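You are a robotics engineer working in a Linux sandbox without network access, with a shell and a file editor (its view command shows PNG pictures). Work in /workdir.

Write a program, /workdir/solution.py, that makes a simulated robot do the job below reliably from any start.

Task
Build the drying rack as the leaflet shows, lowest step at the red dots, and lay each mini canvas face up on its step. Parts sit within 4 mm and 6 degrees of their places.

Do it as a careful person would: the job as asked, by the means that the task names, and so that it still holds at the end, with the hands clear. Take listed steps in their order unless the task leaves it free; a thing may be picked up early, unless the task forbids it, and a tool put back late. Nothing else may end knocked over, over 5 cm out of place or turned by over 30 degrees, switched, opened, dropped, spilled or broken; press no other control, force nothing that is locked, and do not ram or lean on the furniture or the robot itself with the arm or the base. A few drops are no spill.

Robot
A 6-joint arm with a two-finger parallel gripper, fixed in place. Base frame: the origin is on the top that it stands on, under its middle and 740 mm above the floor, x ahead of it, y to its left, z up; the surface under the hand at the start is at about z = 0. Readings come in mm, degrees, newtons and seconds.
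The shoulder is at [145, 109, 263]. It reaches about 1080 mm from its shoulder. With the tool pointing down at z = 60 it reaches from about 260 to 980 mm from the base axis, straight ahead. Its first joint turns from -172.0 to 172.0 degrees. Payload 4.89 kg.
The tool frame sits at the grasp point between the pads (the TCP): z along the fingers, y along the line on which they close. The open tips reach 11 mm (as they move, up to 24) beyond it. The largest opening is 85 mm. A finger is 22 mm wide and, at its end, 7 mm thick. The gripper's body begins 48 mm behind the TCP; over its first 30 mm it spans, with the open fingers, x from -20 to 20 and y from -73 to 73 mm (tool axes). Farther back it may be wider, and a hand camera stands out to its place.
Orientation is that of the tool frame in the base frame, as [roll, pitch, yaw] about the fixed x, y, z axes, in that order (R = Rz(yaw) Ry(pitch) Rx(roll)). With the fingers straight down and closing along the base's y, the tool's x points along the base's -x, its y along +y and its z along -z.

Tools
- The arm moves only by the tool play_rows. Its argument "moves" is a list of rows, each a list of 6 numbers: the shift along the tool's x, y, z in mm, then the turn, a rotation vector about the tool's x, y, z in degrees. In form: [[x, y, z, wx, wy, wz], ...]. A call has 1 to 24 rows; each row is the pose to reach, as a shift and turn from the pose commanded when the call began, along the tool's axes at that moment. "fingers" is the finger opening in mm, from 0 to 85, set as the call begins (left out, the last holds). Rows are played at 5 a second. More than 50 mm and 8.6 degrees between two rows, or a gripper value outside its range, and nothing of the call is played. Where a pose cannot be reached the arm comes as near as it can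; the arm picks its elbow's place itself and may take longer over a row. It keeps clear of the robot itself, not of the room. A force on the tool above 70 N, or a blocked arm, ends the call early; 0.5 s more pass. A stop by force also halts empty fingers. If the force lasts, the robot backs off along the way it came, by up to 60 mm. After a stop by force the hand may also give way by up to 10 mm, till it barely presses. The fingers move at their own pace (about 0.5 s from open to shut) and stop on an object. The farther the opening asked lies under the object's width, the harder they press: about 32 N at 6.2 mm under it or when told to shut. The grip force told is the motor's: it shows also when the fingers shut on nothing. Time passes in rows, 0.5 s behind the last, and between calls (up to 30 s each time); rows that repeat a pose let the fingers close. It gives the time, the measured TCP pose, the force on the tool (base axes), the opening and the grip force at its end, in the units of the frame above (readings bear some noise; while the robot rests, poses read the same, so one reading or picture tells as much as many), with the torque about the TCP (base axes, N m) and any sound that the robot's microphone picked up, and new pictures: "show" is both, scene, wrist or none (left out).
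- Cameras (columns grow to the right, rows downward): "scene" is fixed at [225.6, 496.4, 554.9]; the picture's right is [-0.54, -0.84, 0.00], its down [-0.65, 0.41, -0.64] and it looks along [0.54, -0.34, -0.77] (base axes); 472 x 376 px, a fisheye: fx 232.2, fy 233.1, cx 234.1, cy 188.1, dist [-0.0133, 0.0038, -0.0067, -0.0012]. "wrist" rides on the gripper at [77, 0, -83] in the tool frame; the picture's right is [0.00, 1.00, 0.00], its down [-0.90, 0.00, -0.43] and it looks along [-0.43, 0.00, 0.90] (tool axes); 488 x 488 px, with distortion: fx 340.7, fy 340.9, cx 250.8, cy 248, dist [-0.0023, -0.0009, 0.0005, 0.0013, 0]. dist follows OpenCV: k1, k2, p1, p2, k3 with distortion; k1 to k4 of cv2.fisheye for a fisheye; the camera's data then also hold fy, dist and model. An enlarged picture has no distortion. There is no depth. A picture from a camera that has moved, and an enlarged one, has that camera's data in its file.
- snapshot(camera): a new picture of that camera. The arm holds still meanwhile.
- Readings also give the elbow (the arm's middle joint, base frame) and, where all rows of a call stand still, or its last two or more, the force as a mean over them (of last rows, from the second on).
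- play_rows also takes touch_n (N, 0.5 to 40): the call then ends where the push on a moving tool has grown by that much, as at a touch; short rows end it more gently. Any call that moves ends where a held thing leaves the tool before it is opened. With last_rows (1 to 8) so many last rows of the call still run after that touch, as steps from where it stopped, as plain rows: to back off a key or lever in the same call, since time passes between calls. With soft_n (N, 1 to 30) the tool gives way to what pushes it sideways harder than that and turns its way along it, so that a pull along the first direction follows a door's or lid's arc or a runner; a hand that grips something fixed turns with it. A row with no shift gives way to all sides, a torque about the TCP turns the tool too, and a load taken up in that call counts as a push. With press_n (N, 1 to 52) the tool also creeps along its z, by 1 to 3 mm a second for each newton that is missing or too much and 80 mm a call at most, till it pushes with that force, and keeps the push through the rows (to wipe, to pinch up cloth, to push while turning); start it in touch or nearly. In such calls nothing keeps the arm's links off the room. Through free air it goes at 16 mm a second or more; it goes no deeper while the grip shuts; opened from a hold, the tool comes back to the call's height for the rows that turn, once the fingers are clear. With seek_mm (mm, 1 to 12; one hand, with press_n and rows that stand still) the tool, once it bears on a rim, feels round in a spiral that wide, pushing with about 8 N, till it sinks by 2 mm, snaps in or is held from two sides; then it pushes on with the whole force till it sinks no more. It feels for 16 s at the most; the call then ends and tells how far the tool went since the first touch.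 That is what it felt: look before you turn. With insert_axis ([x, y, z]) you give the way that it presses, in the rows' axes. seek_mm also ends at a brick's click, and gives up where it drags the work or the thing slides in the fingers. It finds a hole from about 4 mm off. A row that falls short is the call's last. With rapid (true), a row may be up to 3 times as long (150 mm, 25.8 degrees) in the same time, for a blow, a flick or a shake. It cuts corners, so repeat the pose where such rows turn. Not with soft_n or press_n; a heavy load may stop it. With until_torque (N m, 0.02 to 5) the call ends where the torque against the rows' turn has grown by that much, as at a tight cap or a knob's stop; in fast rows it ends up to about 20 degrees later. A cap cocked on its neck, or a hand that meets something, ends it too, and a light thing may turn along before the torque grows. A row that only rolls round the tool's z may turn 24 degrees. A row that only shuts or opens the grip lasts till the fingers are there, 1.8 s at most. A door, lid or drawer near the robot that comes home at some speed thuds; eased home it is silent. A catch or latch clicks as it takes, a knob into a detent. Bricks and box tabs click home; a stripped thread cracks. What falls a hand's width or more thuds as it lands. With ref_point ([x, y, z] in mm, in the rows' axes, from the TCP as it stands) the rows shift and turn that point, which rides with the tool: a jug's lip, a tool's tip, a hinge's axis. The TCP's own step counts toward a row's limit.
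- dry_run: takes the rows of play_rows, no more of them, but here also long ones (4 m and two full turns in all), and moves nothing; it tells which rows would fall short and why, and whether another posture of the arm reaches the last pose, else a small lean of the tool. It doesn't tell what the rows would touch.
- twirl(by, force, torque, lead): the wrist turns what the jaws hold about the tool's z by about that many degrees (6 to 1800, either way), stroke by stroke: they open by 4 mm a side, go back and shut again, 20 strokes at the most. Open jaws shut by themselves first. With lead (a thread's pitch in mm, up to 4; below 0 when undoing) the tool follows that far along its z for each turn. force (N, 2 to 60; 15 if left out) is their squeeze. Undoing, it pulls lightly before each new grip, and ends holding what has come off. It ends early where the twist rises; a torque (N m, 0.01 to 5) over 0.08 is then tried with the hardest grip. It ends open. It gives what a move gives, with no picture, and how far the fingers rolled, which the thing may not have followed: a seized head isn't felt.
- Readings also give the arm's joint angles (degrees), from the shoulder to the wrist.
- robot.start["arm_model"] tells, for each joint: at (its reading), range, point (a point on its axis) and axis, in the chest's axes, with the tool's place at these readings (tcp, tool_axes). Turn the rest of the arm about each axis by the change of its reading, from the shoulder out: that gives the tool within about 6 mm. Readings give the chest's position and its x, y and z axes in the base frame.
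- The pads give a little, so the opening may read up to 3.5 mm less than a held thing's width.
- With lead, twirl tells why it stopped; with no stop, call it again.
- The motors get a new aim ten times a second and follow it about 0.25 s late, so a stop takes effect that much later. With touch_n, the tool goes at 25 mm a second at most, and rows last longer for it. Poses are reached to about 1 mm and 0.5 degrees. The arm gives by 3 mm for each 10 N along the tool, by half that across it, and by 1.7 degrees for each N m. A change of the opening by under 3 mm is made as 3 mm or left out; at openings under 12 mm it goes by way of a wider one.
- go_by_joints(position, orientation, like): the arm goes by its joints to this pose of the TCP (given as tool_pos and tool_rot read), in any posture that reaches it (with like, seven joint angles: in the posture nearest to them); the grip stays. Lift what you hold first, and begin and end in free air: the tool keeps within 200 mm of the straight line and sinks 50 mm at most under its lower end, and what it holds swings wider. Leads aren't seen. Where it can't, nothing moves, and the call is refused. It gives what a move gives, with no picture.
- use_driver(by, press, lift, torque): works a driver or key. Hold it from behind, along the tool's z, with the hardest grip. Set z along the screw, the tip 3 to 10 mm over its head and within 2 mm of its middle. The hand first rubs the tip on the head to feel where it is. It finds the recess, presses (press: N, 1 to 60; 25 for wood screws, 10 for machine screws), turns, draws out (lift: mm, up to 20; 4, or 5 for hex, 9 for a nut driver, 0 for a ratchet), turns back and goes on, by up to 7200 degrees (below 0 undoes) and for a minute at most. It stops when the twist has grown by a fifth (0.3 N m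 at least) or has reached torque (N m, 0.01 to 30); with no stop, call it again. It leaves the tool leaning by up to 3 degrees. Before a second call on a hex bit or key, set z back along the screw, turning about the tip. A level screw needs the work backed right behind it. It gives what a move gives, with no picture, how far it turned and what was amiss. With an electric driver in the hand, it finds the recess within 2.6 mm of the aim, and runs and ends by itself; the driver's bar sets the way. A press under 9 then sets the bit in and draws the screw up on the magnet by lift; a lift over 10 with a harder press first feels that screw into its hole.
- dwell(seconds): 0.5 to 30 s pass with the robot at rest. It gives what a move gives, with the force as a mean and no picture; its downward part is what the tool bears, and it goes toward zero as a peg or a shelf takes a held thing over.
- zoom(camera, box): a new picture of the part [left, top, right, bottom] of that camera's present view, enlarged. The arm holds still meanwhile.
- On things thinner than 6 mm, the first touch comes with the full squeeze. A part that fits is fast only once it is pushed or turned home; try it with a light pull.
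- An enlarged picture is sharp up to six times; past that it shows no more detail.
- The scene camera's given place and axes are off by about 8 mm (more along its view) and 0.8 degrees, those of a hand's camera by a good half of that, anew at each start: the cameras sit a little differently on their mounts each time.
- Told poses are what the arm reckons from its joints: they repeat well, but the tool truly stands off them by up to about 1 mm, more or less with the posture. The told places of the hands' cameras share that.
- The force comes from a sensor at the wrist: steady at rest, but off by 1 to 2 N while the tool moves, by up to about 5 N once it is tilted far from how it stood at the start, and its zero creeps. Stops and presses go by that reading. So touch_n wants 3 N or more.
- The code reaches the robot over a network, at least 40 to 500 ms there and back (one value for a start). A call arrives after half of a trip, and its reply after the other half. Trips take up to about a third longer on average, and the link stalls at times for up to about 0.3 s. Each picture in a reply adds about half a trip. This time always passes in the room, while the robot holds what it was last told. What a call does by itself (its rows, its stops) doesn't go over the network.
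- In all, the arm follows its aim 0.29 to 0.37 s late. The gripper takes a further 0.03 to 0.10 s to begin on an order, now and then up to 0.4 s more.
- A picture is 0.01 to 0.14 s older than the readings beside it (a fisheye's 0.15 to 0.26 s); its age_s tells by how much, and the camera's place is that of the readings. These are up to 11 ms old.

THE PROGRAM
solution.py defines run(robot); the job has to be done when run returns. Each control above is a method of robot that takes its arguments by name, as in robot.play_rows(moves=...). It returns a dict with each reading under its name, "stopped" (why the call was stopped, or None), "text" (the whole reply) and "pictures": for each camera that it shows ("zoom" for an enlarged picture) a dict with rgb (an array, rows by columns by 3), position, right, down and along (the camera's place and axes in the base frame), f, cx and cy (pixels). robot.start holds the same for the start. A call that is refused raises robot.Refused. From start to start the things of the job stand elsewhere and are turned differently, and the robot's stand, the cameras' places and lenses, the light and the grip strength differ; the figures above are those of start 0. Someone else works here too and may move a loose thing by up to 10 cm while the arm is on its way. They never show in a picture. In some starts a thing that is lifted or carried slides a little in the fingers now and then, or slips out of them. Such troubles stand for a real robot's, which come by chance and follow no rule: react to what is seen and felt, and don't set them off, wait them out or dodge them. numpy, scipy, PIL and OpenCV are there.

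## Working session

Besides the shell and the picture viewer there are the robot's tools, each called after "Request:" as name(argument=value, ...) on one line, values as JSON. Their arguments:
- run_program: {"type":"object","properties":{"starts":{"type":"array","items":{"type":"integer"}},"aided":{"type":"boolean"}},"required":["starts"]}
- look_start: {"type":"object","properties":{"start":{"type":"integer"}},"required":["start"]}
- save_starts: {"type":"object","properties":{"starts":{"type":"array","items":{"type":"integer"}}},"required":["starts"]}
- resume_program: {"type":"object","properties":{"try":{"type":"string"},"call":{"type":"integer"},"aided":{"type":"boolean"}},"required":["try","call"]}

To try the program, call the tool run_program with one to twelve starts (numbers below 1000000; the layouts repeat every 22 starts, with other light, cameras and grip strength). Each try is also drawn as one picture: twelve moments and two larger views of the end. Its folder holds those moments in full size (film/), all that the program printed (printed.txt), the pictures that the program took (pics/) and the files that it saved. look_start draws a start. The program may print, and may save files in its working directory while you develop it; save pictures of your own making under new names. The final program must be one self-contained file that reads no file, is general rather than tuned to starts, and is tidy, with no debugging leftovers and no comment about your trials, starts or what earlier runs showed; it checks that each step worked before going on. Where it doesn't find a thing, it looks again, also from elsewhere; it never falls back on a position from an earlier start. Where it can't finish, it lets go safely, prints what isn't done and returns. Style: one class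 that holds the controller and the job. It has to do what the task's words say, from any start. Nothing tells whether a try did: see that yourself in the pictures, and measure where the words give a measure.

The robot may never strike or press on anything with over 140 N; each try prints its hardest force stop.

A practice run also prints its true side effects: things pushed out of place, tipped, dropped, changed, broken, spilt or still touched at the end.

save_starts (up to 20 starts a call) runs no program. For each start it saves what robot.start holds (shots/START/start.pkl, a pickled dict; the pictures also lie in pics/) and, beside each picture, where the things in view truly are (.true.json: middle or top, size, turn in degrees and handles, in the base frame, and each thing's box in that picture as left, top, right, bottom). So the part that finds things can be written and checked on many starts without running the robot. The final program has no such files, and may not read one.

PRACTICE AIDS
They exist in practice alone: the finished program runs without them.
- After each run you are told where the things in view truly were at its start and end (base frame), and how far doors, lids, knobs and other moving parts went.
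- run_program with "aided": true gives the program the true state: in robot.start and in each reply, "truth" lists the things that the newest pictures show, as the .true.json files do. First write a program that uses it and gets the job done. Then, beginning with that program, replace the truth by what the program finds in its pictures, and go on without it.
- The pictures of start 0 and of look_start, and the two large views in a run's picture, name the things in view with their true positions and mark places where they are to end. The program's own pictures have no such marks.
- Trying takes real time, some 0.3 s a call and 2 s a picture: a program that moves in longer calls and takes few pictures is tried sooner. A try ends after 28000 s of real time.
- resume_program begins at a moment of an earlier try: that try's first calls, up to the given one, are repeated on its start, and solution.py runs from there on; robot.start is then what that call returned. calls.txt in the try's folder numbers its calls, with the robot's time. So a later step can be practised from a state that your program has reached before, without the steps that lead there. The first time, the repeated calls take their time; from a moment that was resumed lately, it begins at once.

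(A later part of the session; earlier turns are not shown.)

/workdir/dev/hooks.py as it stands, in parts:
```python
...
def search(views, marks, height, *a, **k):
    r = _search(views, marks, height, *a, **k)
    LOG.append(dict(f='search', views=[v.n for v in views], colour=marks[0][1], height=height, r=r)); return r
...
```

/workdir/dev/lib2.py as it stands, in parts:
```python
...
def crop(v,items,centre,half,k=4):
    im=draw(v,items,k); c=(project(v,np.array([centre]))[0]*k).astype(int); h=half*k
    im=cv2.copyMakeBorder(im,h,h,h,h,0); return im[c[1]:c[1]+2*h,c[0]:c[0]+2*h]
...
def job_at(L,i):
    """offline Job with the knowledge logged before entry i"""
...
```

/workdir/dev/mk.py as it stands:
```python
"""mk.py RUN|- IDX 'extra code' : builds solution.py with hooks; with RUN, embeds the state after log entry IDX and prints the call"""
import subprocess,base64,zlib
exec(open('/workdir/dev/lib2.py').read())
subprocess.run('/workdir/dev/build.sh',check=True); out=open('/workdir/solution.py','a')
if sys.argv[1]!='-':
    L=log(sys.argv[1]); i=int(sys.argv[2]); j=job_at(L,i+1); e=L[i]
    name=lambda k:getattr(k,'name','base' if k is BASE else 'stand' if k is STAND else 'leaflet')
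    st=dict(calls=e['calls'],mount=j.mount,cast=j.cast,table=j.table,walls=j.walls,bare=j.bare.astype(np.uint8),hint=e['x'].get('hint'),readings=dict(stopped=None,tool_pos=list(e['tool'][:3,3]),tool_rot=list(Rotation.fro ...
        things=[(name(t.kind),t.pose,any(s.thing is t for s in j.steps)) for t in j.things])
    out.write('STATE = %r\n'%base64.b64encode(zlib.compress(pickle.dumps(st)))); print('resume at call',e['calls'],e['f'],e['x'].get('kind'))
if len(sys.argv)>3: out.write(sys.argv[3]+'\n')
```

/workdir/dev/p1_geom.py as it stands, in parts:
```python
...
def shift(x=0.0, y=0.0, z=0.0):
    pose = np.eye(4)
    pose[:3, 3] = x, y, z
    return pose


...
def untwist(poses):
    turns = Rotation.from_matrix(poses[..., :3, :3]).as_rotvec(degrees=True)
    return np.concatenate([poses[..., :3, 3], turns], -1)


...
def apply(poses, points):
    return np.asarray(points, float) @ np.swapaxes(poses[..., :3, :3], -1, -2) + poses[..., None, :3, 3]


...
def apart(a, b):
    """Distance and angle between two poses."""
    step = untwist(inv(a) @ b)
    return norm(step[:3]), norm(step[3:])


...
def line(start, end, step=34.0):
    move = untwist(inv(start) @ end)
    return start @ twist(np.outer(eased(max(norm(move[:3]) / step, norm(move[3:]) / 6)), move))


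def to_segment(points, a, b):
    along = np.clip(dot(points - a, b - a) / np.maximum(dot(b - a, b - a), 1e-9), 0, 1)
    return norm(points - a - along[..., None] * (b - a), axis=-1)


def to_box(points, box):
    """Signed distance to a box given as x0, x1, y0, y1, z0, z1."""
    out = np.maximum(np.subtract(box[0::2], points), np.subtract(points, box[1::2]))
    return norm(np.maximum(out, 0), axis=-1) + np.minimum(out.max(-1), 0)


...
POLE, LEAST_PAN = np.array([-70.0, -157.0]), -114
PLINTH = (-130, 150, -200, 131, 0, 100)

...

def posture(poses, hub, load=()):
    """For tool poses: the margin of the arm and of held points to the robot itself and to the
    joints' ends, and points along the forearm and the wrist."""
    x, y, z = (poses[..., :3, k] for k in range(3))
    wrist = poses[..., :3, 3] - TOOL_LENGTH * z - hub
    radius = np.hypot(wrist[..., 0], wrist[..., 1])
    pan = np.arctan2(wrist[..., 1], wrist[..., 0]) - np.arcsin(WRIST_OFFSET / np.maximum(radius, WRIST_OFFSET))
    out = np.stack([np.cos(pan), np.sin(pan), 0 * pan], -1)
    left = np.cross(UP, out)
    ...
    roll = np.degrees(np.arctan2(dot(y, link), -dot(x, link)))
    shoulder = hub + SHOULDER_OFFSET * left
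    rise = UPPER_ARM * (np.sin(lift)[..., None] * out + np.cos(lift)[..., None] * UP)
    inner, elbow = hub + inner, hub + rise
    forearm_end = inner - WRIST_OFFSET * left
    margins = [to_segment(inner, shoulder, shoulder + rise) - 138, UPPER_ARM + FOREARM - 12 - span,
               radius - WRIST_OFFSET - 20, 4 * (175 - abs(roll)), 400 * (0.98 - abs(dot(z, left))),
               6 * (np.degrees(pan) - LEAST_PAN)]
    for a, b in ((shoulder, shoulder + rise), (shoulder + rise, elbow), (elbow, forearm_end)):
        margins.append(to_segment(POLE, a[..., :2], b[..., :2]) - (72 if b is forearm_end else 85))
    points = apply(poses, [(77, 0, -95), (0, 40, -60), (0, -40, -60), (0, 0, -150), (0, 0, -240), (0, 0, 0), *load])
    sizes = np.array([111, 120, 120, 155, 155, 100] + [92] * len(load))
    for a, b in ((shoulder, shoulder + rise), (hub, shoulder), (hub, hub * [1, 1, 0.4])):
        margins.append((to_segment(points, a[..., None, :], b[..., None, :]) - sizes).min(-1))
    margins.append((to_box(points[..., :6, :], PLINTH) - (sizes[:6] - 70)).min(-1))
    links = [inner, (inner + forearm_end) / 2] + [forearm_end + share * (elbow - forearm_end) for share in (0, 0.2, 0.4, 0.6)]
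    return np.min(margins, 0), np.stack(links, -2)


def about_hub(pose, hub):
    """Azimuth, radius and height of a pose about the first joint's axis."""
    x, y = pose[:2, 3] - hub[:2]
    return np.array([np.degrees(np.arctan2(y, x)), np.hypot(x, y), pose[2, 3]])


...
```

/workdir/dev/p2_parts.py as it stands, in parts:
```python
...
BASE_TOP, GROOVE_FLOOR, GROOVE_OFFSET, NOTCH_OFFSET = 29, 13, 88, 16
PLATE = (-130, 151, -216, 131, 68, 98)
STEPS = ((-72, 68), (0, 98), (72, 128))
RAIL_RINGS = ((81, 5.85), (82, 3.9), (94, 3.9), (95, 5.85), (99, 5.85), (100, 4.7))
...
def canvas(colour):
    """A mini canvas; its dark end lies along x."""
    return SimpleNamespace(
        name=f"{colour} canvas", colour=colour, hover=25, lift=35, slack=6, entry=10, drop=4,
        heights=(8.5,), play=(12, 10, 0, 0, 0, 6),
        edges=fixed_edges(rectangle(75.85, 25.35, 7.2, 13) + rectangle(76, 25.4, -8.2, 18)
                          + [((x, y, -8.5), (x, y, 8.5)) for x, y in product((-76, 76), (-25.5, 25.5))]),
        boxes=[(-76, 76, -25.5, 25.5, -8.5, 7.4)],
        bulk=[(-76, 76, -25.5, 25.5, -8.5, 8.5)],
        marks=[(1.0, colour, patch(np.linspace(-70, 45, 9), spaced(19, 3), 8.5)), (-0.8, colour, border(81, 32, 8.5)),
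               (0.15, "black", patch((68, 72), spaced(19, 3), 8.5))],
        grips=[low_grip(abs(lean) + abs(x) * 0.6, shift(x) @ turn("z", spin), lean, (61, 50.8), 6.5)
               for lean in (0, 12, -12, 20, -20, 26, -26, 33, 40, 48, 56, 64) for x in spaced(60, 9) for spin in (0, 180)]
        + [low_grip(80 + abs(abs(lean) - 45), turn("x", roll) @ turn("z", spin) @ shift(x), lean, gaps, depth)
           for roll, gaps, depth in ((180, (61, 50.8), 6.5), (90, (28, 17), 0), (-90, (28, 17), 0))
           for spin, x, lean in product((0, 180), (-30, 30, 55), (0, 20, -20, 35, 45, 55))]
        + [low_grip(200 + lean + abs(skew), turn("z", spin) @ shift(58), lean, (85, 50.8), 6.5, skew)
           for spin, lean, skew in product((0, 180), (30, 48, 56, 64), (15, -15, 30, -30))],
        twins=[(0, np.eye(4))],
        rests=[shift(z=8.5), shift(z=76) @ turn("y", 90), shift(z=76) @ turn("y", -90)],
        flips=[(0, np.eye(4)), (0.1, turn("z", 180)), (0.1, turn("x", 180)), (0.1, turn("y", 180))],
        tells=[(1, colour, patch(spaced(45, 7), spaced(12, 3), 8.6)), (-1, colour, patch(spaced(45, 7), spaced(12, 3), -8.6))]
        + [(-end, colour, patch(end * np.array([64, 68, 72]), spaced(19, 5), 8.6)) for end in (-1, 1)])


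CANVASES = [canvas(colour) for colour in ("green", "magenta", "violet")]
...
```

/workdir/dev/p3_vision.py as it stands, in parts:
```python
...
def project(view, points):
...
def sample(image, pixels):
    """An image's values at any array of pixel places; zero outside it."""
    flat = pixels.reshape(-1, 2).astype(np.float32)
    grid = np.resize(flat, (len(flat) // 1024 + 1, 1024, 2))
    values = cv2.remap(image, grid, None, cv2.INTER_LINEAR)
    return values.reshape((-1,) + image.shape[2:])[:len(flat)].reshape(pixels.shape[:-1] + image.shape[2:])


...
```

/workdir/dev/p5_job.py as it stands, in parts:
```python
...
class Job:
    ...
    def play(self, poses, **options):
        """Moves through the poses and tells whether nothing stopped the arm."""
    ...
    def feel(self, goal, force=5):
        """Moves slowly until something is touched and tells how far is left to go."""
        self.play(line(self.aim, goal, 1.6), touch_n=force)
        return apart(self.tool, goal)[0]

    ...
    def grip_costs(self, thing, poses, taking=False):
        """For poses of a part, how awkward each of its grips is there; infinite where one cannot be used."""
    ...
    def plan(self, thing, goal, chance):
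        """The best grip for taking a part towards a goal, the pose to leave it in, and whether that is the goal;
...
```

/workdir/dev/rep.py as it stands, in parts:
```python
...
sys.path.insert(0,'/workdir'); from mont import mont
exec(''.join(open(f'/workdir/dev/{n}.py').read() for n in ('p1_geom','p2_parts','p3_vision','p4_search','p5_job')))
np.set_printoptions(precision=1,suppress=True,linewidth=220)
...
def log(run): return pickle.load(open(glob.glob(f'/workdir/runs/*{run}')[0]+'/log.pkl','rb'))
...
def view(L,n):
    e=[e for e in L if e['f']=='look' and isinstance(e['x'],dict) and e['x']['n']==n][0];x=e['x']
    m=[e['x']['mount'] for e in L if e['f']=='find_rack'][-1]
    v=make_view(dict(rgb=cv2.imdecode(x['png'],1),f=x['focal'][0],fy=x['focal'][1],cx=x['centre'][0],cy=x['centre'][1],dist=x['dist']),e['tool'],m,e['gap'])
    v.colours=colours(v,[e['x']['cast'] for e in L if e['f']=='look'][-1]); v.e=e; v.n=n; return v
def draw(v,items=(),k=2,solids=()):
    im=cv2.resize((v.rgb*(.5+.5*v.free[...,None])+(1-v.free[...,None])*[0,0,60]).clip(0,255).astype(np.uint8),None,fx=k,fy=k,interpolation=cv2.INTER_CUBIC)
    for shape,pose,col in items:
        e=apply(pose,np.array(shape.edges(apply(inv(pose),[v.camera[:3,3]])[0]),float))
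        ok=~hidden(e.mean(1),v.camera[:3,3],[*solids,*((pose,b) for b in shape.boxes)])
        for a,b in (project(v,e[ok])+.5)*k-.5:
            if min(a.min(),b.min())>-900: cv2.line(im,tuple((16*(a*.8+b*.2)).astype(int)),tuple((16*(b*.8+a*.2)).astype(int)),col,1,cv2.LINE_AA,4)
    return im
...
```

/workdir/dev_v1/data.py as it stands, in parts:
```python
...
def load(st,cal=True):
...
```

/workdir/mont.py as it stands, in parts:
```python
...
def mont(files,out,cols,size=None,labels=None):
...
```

```bash
cd /workdir && python3 - <<'E'
exec(open('/workdir/dev/lib2.py').read())
D=pickle.load(open('runs/022_start17/dry.pkl','rb')); hub=np.array([60,0,263.])
src=open('/workdir/dev/p1_geom.py').read()
exec(src[src.index('def posture'):src.index('def about_hub')].replace('def posture','def parts').replace('return np.min(margins, 0), np.stack(links, -2)','return np.array(margins),roll,np.degrees(pan),inner,wrist+hub,np.degrees(lift)'))
for k in range(0,len(D),4):
    if D[k][0][0]==68 or D[k][0][2]==-15 and D[k][0][1]!=46: continue
    s=''
    for p,T,t in D[k:k+4]:
        m,ro,pan,inner,w,lift=parts(T[None],hub); sh=re.search(r'short by ([\d.]+) mm',t)
        s+=' | %3.0f(%d) %s'%(m.min(),m.argmin(),sh[1] if sh else ' ok')
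    m,ro,pan,inner,w,lift=parts(D[k][1][None],hub)
    print(D[k][0][:3],s,'wrist',w[0].round(),'inner',inner[0].round(),pan.round(),lift.round())
E
```

```text
(40, 40, -22)  | -14(8) 37.0 | -14(8) 30.0 | -16(7) 19.0 | -34(7) 13.0 wrist [  35. -354.  210.] inner [  77. -268.  181.] [-116.] [44.]
(40, 40, -30)  |  -7(5) 31.0 |  -7(5) 24.0 | -23(7) 16.0 | -34(7) 12.0 wrist [  32. -376.  210.] inner [  73. -287.  193.] [-115.] [41.]
(40, 40, -38)  |  -4(5) 17.0 | -14(7) 16.0 | -28(7) 14.0 | -32(7) 12.0 wrist [  25. -398.  210.] inner [  66. -307.  205.] [-115.] [38.]
(40, 46, -15)  | -16(8) 35.0 | -16(8) 28.0 | -16(8) 18.0 | -16(8) 12.0 wrist [  55. -333.  192.] inner [  93. -250.  150.] [-115.] [52.]
(40, 46, -22)  |  -2(8) 27.0 |  -2(8) 22.0 |  -2(8) 15.0 |  -7(7) 10.0 wrist [  55. -355.  192.] inner [  92. -268.  162.] [-113.] [49.]
(40, 46, -30)  |  12(5) 10.0 |  12(5) 10.0 |   1(7) 9.0 | -15(7) 7.0 wrist [  51. -381.  192.] inner [  88. -289.  176.] [-112.] [45.]
(40, 46, -38)  |  14(5)  ok |   8(7)  ok |  -8(7) 4.0 | -20(7) 7.0 wrist [  43. -405.  192.] inner [  80. -312.  191.] [-112.] [41.]
(40, 52, -22)  |   9(8) 26.0 |   9(8) 13.0 |   9(8) 7.0 |   9(8) 5.0 wrist [  72. -357.  172.] inner [ 105. -268.  141.] [-110.] [53.]
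(40, 52, -30)  |  28(8) 4.0 |  28(8)  ok |  27(7)  ok |   8(7)  ok wrist [  68. -385.  172.] inner [ 100. -291.  158.] [-109.] [48.]
(40, 52, -38)  |  30(5)  ok |  29(7)  ok |  12(7)  ok |  -3(7)  ok wrist [  60. -412.  172.] inner [  92. -317.  177.] [-109.] [44.]
(40, 58, -22)  |  20(8) 33.0 |  20(8) 21.0 |  20(8) 9.0 |  20(8)  ok wrist [  87. -358.  150.] inner [ 116. -268.  118.] [-108.] [58.]
(40, 58, -30)  |  39(8) 16.0 |  39(8)  ok |  39(8)  ok |  33(7)  ok wrist [  83. -388.  150.] inner [ 111. -293.  140.] [-107.] [52.]
(40, 58, -38)  |  43(5)  ok |  43(5)  ok |  31(7)  ok |  16(7)  ok wrist [  74. -417.  150.] inner [ 103. -322.  162.] [-107.] [47.]
(58, 40, -22)  | -10(8) 32.0 | -10(8) 24.0 | -11(7) 13.0 | -27(7) 3.0 wrist [  52. -348.  210.] inner [  91. -260.  184.] [-114.] [44.]
(58, 40, -30)  |   6(8) 23.0 |  -1(7) 19.0 | -18(7) 11.0 | -26(7) 2.0 wrist [  49. -371.  210.] inner [  87. -280.  196.] [-113.] [40.]
(58, 40, -38)  |   3(7) 7.0 | -10(7) 9.0 | -22(7) 9.0 | -24(7) 2.0 wrist [  42. -393.  210.] inner [  80. -301.  208.] [-113.] [38.]
(58, 46, -15)  |  -9(8) 28.0 |  -9(8) 22.0 |  -9(8) 12.0 |  -9(8) 3.0 wrist [  72. -328.  192.] inner [ 107. -242.  153.] [-112.] [52.]
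(58, 46, -22)  |   3(8) 18.0 |   3(8) 15.0 |   3(8) 9.0 |  -2(7) 2.0 wrist [  72. -350.  192.] inner [ 106. -260.  165.] [-111.] [48.]
(58, 46, -30)  |  20(8)  ok |  20(8)  ok |   5(7)  ok | -10(7)  ok wrist [  68. -375.  192.] inner [ 101. -282.  180.] [-110.] [44.]
(58, 46, -38)  |  24(7)  ok |  11(7)  ok |  -4(7)  ok | -14(7)  ok wrist [  60. -400.  192.] inner [  94. -306.  195.] [-110.] [40.]
(58, 52, -22)  |  15(8) 22.0 |  15(8) 10.0 |  15(8)  ok |  15(8)  ok wrist [  89. -352.  172.] inner [ 118. -260.  145.] [-108.] [52.]
(58, 52, -30)  |  32(8)  ok |  32(8)  ok |  30(7)  ok |  12(7)  ok wrist [  85. -379.  172.] inner [ 114. -284.  164.] [-107.] [47.]
(58, 52, -38)  |  43(5)  ok |  31(7)  ok |  15(7)  ok |   2(7)  ok wrist [  77. -406.  172.] inner [ 106. -311.  181.] [-107.] [43.]
(58, 58, -22)  |  26(8) 29.0 |  26(8) 18.0 |  26(8) 6.0 |  26(8)  ok wrist [ 105. -353.  150.] inner [ 129. -260.  124.] [-105.] [57.]
(58, 58, -30)  |  44(8) 11.0 |  44(8)  ok |  44(8)  ok |  35(7)  ok wrist [ 100. -383.  150.] inner [ 125. -286.  146.] [-104.] [51.]
(58, 58, -38)  |  55(4)  ok |  50(7)  ok |  34(7)  ok |  19(7)  ok wrist [  91. -412.  150.] inner [ 116. -317.  168.] [-105.] [46.]
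```

```bash
cd /workdir && python3 - <<'E'
import sys; sys.path.insert(0,'dev'); from ed import F
with F('p1_geom') as f:
    f.rep('-114','-110')
    f.rep('PLINTH = (-130, 150, -200, 131, 0, 100)','PLINTH, PLATE = (-130, 150, -200, 131, 0, 100), (-130, 151, -216, 131, 68, 98)')
    f.rep('''    for a, b in ((shoulder, shoulder + rise), (shoulder + rise, elbow), (elbow, forearm_end)):
        margins.append(to_segment(POLE, a[..., :2], b[..., :2]) - (72 if b is forearm_end else 85))
''','''    for a, b, size in ((shoulder, shoulder + rise, 85), (shoulder + rise, elbow, 75), (elbow, forearm_end, 72)):
        margins.append(to_segment(POLE, a[..., :2], b[..., :2]) - size)
    margins += [to_box(point, PLATE) - 70 for point in (inner, forearm_end)]
''')
with F('p2_parts') as f:
    f.rep('PLATE = (-130, 151, -216, 131, 68, 98)\n','')
    f.rep('(30, 48, 56, 64), (15, -15, 30, -30))','(30, 46, 52, 58), (15, -15, 26, -26, 34, -34))')
with F('p5_job') as f:
    f.rep('''        self.play(line(self.aim, goal, 1.6), touch_n=force)
        return apart(self.tool, goal)[0]''','''        untouched = self.play(line(self.aim, goal, 1.6), touch_n=force)
        left = apart(self.tool, goal)[0]
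        if untouched and left > 3:
            self.shunned.append(shift(z=40) @ goal)
        return left''')
E
python3 - <<'E'
exec(open('/workdir/dev/lib2.py').read())
hub=np.array([60,0,263.])
D=pickle.load(open('runs/022_start17/dry.pkl','rb'))
m=posture(np.array([d[1] for d in D]),hub)[0]; bad=np.array(['short' in d[2] for d in D])
print('bad with m>0',np.sort(m[bad&(m>0)]).round(),'ok with m<0',np.sort(m[~bad&(m<0)]).round())
D=[d for d in pickle.load(open('runs/005_start0/dry.pkl','rb')) if 'row 1' not in d[2] and 'row 2' not in d[2] and 'joint' not in d[2]]
T=np.array([shift(*d[0]) for d in D]); T[:,:3,:3]=[d[1] for d in D]; bad=np.array(['row 3' in d[2] for d in D]); m=posture(T,hub)[0]
print(len(D),'bad with m>0',np.sort(m[bad&(m>0)]).round(),'ok with m<0',(~bad&(m<0)).sum())
L=log('021_start17'); j=job_at(L,357)
V=[t for t in j.things if t.kind is CANVASES[2]][0]
g,p,fin=j.plan(V,j.base.pose@j.steps[-1].place,0); print(g.cost,untwist(p),fin,j.grip_costs(V,[V.pose],True)[0][-48:])
print([(i,e['x']['kind']) for i,e in enumerate(L) if e['f']=='do'][:3])
E
python3 dev/mk.py 021_start17 369
```

```text
bad with m>0 [0. 3. 5. 5. 5.] ok with m<0 [-10. -10.  -8.  -4.  -2.]
870 bad with m>0 [ 0.  0.  1.  2.  2.  2.  3.  4.  4.  5.  6.  6. 13.] ok with m<0 26
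286 [ 345.5 -250.8  150.7    0.    -0.1   45. ] True [ inf  inf  inf  inf  inf  inf  inf  inf  inf  inf  inf  inf  inf  inf  inf  inf  inf  inf  inf  inf  inf  inf  inf  inf  inf  inf  inf  inf  inf  inf  inf  inf  inf  inf  inf  inf  inf  inf  inf  inf  inf 20.9  inf
  inf  inf  inf  inf 40.3]
[(52, 'green canvas'), (95, 'magenta canvas'), (177, 'violet canvas')]
1484 solution.py
resume at call 644 do violet canvas
```

Request:
resume_program(try="021_start17", call=644, aided=true)

```text
start 17: the program ran to its end; ended at 2049 s after 228 calls; force stops 0; side effects: none; picture: runs/023_start17/film.png
truly, at the start (base frame, mm): drip tray middle [92.0, -297.0, 15.0], turned -137.0 degrees; stepped side middle [434.0, -50.0, 72.0], turned -133.0 degrees; stepped side middle [404.0, -83.0, 72.0], turned -133.0 degrees; wooden rail middle [400.0, 195.0, 14.0], turned -110.0 degrees; wooden rail middle [434.0, 183.0, 14.0], turned -110.0 degrees; wooden rail middle [468.0, 170.0, 14.0], turned -110.0 degrees; wooden rail middle [501.0, 158.0, 14.0], turned -110.0 degrees; wooden rail middle [535.0, 145.0, 14.0], turned -110.0 degrees; wooden rail middle [569.0, 133.0, 14.0], turned -110.0 degrees; green mini canvas middle [35.0, -494.0, 9.0], turned -99.0 degrees; magenta mini canvas middle [140.0, -601.0, 9.0], turned -126.0 degrees; violet mini canvas middle [-167.0, -351.0, 9.0], turned 17.0 degrees; side stand middle [419.0, -67.0, 13.0], turned -133.0 degrees; leaflet middle [395.0, -413.0, 133.0], turned -136.0 degrees; oak base middle [267.0, -172.0, 18.0], turned -135.0 degrees; rail cradle middle [484.0, 164.0, 7.0], turned -20.0 degrees
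truly, at the end (base frame, mm): drip tray middle [293.0, -198.0, 44.0], turned -135.0 degrees; stepped side middle [357.0, -138.0, 77.0], turned -135.0 degrees; stepped side middle [232.0, -262.0, 77.0], turned -135.0 degrees; wooden rail middle [334.0, -239.0, 137.0], turned 45.0 degrees; wooden rail middle [357.0, -262.0, 137.0], turned 45.0 degrees; magenta mini canvas middle [294.0, -200.0, 121.0], turned -135.0 degrees; violet mini canvas middle [107.0, -467.0, 9.0], turned 88.0 degrees; leaflet middle [395.0, -413.0, 133.0], turned -136.0 degrees; oak base middle [294.0, -200.0, 18.0], turned -135.0 degrees
Taking up the violet canvas again: the violet canvas is not where it was
Taking up the violet canvas again: the violet canvas is not where it was
Taking up the violet canvas again: the violet canvas slid in the fingers
Taking up the violet canvas again: the violet canvas slipped out
Taking up the violet canvas again: the violet canvas is not where it was
Taking up the violet canvas again: the violet canvas cannot be gripped
Taking up the violet canvas again: the violet canvas cannot be gripped
Taking up the violet canvas again: the violet canvas cannot be gripped
Not in place: violet canvas
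```

```bash
cd /workdir && python3 dev/rep.py 023_start17 | grep -v -E "fit rail|fit side|fit tray" | cut -c1-230 | head -40
```

```text
0 FIND_RACK t0 call 0 cpu0 
1  play {'fingers': 0} left [0. 0. 0.] gap 0.0 [-2.0, -1.6, -1.6]  
2 TRAVEL t1449 call 645 cpu11 NoWay('there is no clear way')
3 SLIDE_BASE t1449 call 645 cpu11 NoWay('there is no clear way')
4  play {'fingers': 0} left [ 0.  -0.1  0. ] gap 0.0 [-1.9, -1.5, -1.7]  
5 TRAVEL t1462 call 646 cpu14 NoWay('there is no clear way')
6 SLIDE_BASE t1462 call 646 cpu14 NoWay('there is no clear way')
7  play {'fingers': 0} left [0. 0. 0.] gap 0.0 [-1.8, -1.9, -1.8]  
8 TRAVEL t1478 call 647 cpu12 NoWay('there is no clear way')
9 SLIDE_BASE t1478 call 647 cpu12 NoWay('there is no clear way')
18  hunt [0, 1] [array([-149. , -351.4,   37.7])]
35  hunt [2, 3, 4, 5] [array([-164.5, -350.2,   12.8])]
42  search violet 2 [1.14]
43  fit violet canvas [2, 3, 4, 5] q0.54 moved [ 5.8  1.6  0.   0.   0.  -1.2] [0.2 0.3 -0.5 p0.0 y-0.2]
44 RECOVER cpu6  [(array([-167.1, -351.3,    8.5]), 'tilt 0 yaw -163')] truth [([-167.0, -351.0, 9.0], 17.0, 0)]
45 PLAN violet canvas True grip [  67.1    6.1  -14.7   65.    19.9 -133.2] to [ 345.5 -250.8  150.7    0.    -0.1   45. ] cpu0
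46  play {'fingers': 85} left [-0.3  0.1 -0.1] gap 85.0 [-2.1, -0.6, -1.0]  
52  fit violet canvas [6] q0.57 moved [-0.1 -0.4  0.  -0.   0.   0. ] [0.0 -0.1 -0.5 p0.0 y-0.2]
54  play {'touch_n': 5} left [-0.6 -0.3 -0.3] gap 85.0 [-2.1, -1.5, -1.5]  
55  play {'fingers': 43.8} left [-0.5 -0.4  1.2] gap 54.9 [-0.6, -2.4, 5.0]  
56  play {'fingers': 85} left [-0.5 -0.4  1.2] gap 85.0 [-2.1, -1.0, -1.2]  
58 PICK t1586 call 681 cpu6 Trouble('the violet canvas is not where it was')
59 DO t1586 call 681 cpu18 Trouble('the violet canvas is not where it was')
68  hunt [7, 8] [array([-156.9, -334.9,   47.1])]
85  hunt [9, 10, 11, 12] [array([-182.3, -332.8,   12.6]), array([-177.9, -331.4,   15.2])]
98  search violet 9 [1.14]
99  fit violet canvas [9, 10, 11, 12] q0.57 moved [ 5.1  0.   0.   0.   0.  -0.2] [0.1 0.0 -0.5 p0.0 y-0.2]
100 RECOVER cpu8  [(array([-182.1, -333. ,    8.5]), 'tilt 0 yaw 180')] truth [([-182.0, -333.0, 9.0], 0.0, 0)]
101 PLAN violet canvas True grip [  68.6    5.2  -13.6   75.8   17.5 -136.7] to [ 345.5 -250.8  150.7    0.    -0.1   45. ] cpu0
102  play {'fingers': 85} left [0.  0.1 0. ] gap 85.0 [-1.8, -0.5, -1.0]  
108  fit violet canvas [13] q0.58 moved [ 1.1 -0.1 -0.  -0.   0.   0. ] [1.2 -0.1 -0.5 p0.0 y-0.2]
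110  play {'touch_n': 5} left [ 0.2  0.2 -0.3] gap 85.0 [-1.8, -1.7, -1.3]  
111  play {'fingers': 43.8} left [ 0.6 -0.   0.4] gap 53.6 [-1.9, -1.7, 1.1]  
112  play {'fingers': 85} left [ 0.6 -0.2 -0.7] gap 85.0 [-2.4, -1.8, -1.2]  
114 PICK t1672 call 713 cpu5 Trouble('the violet canvas is not where it was')
115 DO t1672 call 713 cpu21 Trouble('the violet canvas is not where it was')
124  hunt [14, 15] [array([-168.3, -323.2,   48.8])]
141  hunt [16, 17, 18, 19] [array([-188.2, -314.3,   11.4])]
148  search violet 16 [1.11]
149  fit violet canvas [16, 17, 18, 19] q0.59 moved [-11.7  -2.8   0.   -0.   -0.   -0.9] [0.1 -0.3 -0.5 p-0.0 y-179.9]
```

```bash
cd /workdir && python3 dev/rep.py 023_start17 150 400| grep -v -E "fit rail|fit side|fit tray|hunt|search" | cut -c1-200 | head -44
```

```text
150 RECOVER cpu6  [(array([-189.1, -314.7,    8.5]), 'tilt 0 yaw 164')] truth [([-189.0, -315.0, 9.0], -16.0, 0)]
151 PLAN violet canvas True grip [  69.4    3.1  -13.6   80.7   10.6 -145.7] to [ 345.5 -250.8  150.7    0.    -0.1   45. ] cpu0
152  play {'fingers': 85} left [0. 0. 0.] gap 85.0 [-1.8, -0.7, -1.7]  
158  fit violet canvas [20] q0.58 moved [ 1.5 -0.2 -0.  -0.   0.  -0. ] [1.6 -0.5 -0.5 p0.0 y0.1]
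160  play {'touch_n': 5} left [-0.5 -0.2  0.1] gap 85.0 [-2.5, -1.9, -1.4]  
161  play {'fingers': 43.8} left [-0.4 -0.4  0.5] gap 51.2 [-2.6, -1.1, 2.6]  
165  fit violet canvas [21] q0.45 moved [-0.7  0.3 -0.4 -0.1  0.   0.2] [-5.5 -0.3 0.2 p-0.3 y-0.8]
166  fit violet canvas [21] q0.64 moved [ 6.5  0.4 -0.4 -0.1  0.5  0.2] [1.7 -0.3 0.3 p0.2 y-0.7]
169  play {'touch_n': 5} left [-0.2  0.3  5. ] gap 51.2 [-2.7, -1.5, -0.9] stopped in row 9: the force on the tool  
170 SEAT t1760 call 748 cpu0  True [-0.4  0.1  1.2]
171  play {'fingers': 85} left [ 0.   0.  -0.1] gap 85.0 [-2.7, -1.6, -1.9]  
174 DO t1764 call 750 cpu18 Trouble('the violet canvas slid in the fingers')
175 PLAN violet canvas True grip [  72.5    0.   -12.3   95.4    0.  -152.6] to [ 345.5 -250.8  150.7    0.    -0.1   45. ] cpu0
176  play {'fingers': 61} left [ 0.4 -0.1 -0.5] gap 61.1 [-2.4, -1.4, -2.3]  
177  short would fall short: row 16, 17, 18 (row 16: the arm would meet the robot's body; short by 15.0 mm and 0.0 degrees; another posture of the arm reaches the last pose)
183  fit violet canvas [22] q0.53 moved [-0.3 -0.2  0.   0.   0.   0.1] [1.7 -0.1 0.7 p-0.2 y-0.7]
185  play {'touch_n': 5} left [-0.1 -0.2  0.2] gap 61.1 [-2.5, -2.0, -1.2]  
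186  play {'fingers': 43.8} left [-0.1 -0.2  0.2] gap 50.7 [-2.4, -2.1, -1.1]  
190  fit violet canvas [23] q0.56 moved [ 0.5 -0.1 -1.4  0.1  0.5 -0.1] [1.4 -0.5 0.1 p0.2 y0.3]
191  fit violet canvas [23] q0.63 moved [ 0.5 -0.2 -1.5  0.   1.  -0.1] [1.4 -0.5 0.1 p0.7 y0.2]
194  play {} left [-337.3   97.9  149.2] gap 42.1 [-2.5, -2.3, -2.0] stopped in row 22: the held thing left t Trouble('the violet canvas slipped out')
195 TRAVEL t1809 call 764 cpu6 Trouble('the violet canvas slipped out')
196 DO t1809 call 764 cpu14 Trouble('the violet canvas slipped out')
197  short would fall short: row 2, 3, 4, 5, 6, 7, 8, 9, 10, 11, 12, 13, 14, 15, 16, 17, 18, 19, 20 (row 2: the arm would meet the robot's body; short by 9.0 mm and 0.0 degrees; another posture of the
297 RECOVER cpu19  [(array([  93.6, -318.6,   32.5]), 'tilt 33 yaw 99')] truth [([107.0, -467.0, 9.0], 88.0, 180)]
298 PLAN violet canvas True grip [  -2.9   -0.   -15.8  -18.8   -0.  -179. ] to [ 345.5 -250.8  150.7    0.    -0.1   45. ] cpu0
299  play {'fingers': 61} left [0.1 0.  0. ] gap 61.1 [-1.5, -1.2, -1.9]  
305  fit violet canvas [34] q0.14 moved [ 1.1 -1.3 -0.2  0.2  0.1  0.4] [-149.3 -17.7 23.5 p-27.3 y-168.4]
307 PICK t1938 call 817 cpu0 Trouble('the violet canvas is not where it was')
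308 DO t1938 call 817 cpu22 Trouble('the violet canvas is not where it was')
360 RECOVER cpu8  [(array([ 309.4, -450.2,   57.9]), 'tilt 52 yaw -138')] truth [([107.0, -467.0, 9.0], 88.0, 180)]
361 PLAN t1963 call 836 cpu12 Trouble('the violet canvas cannot be gripped')
362 DO t1963 call 836 cpu20 Trouble('the violet canvas cannot be gripped')
```

```bash
cd /workdir && cat > /tmp/a.py <<'E'
exec(open('/workdir/dev/lib2.py').read())
L=log('023_start17')
for i,e in enumerate(L[196:300],196):
    if e['f']=='hunt': print(i,e['views'],[p[:3,3] for p in e['r']])
    if e['f']=='fit': print('%.2f'%e['q'],end=' ')
P=[p for n,p,_ in L[297]['x']['things'] if 'violet' in n][0]
ims=[draw(view(L,n),[(CANVASES[2],P,(0,255,0))]*(n>29),k=1) for n in (24,25,26,27,30,32)]
mont(ims,'/tmp/m.png',3)
E
python3 /tmp/a.py
```

```text
212 [24, 25] [array([-130.7, -158.3,   66.1]), array([ -90.3, -159.6,   46.3])]
229 [26, 27, 28, 29] [array([-313.7, -174. ,  -38.5]), array([-304.5, -188.9,  -16.8]), array([-315.1, -155.1,  -39.7]), array([-245. , -121. ,  -22.9])]
0.15 0.14 0.13 0.14 0.14 0.14 0.13 0.13 0.14 0.13 0.14 0.14 0.11 0.16 0.18 0.18 0.18 0.18 0.16 0.16 0.16 0.20 0.18 0.20 271 [30, 31, 32, 33] [array([  88.8, -315.1,   37.6]), array([  84.9, -318.1,   27.5]), array([  91.4, -317. ,   29.2]), array([  81.9, -314.8,   31.3])]
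0.68 0.72 0.51 0.54 0.77 0.77 0.73 0.66 0.70 0.69 0.70 0.73 0.74 0.74 0.73 0.73 0.73 0.74 0.60 0.65 0.24 0.00 0.00 0.64 
```

View /tmp/m.png

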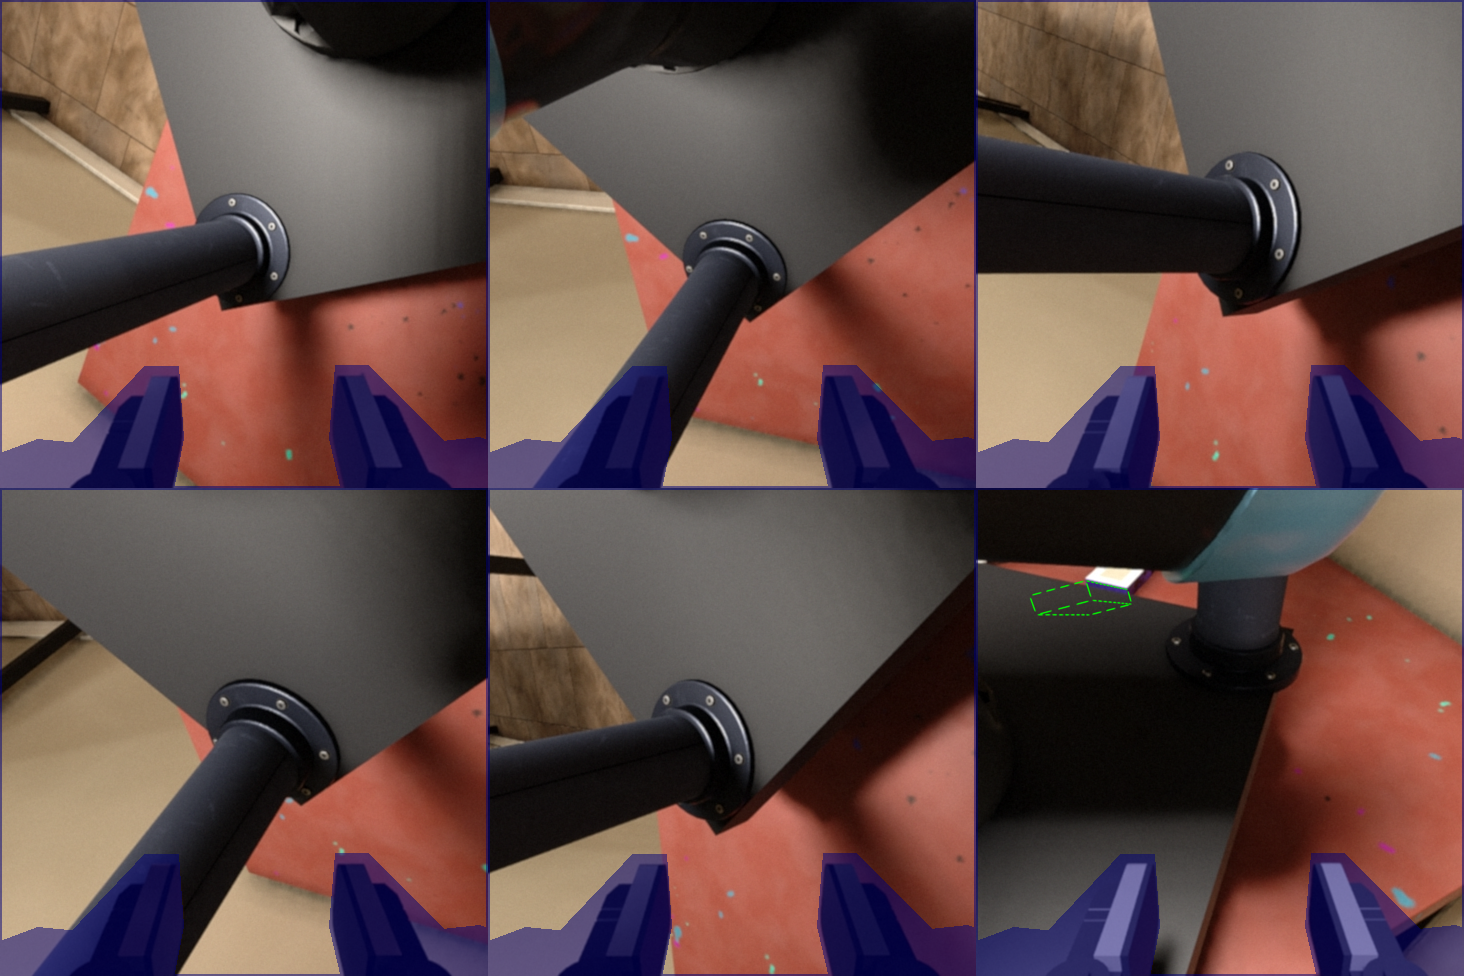

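```bash
cd /workdir && cat > /tmp/a.py <<'E'
exec(open('/workdir/dev/lib2.py').read())
L=log('023_start17')
print(L[194]['tool'][:3,3],L[194]['tool'][:3,2],apply(L[194]['tool']@L[192]['x']['grip'],[(-76,0,0),(76,0,0)]))
def ray(v,px,z):
    d=v.camera[:3,:3]@np.r_[(np.array(px)-v.centre)/v.focal,1]; return v.camera[:3,3]+d*(z-v.camera[2,3])/d[2]
for n,px in ((24,(241,243)),(25,(247,268)),(26,(268,220)),(27,(268,255))): print(ray(view(L,n),px,104))
for n,px in ((24,(222,310)),(25,(262,321)),(26,(246,316))): print('corner',ray(view(L,n),px,98))
T=shift(107,-467,8.5)
best=[]
for e in L[196:]:
    if e['f']=='look':
        v=view(L,e['x']['n']); p=project(v,apply(T,[(0,0,0),(0,70,0),(0,-70,0)]))
        if sample(v.free,p).min()>.9: best.append((v.focal[0]/norm(v.camera[:3,3]-T[:3,3]),v))
best=sorted(best,key=lambda b:-b[0])[:3]; print([(round(b[0],2),b[1].n) for b in best])
ims=[crop(v,[],T[:3,3],90,3) for _,v in best]
mont(ims,'/tmp/m.png',3)
E
python3 /tmp/a.py
```

```text
[ -43.7 -204.6  347.4] [-0.8  0.5 -0.4] [[ -41.1 -206.1  334.9]
 [-171.1 -127.4  331.8]]
[ -81.4 -164.8  104. ]
[ -82.5 -169.9  104. ]
[ -80.1 -166.4  104. ]
[ -86.4 -168.6  104. ]
corner [-120.3 -215.6   98. ]
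corner [-119.6 -216.    98. ]
corner [-122.8 -214.4   98. ]
[(np.float64(0.99), 36), (np.float64(0.98), 42), (np.float64(0.97), 43)]
```

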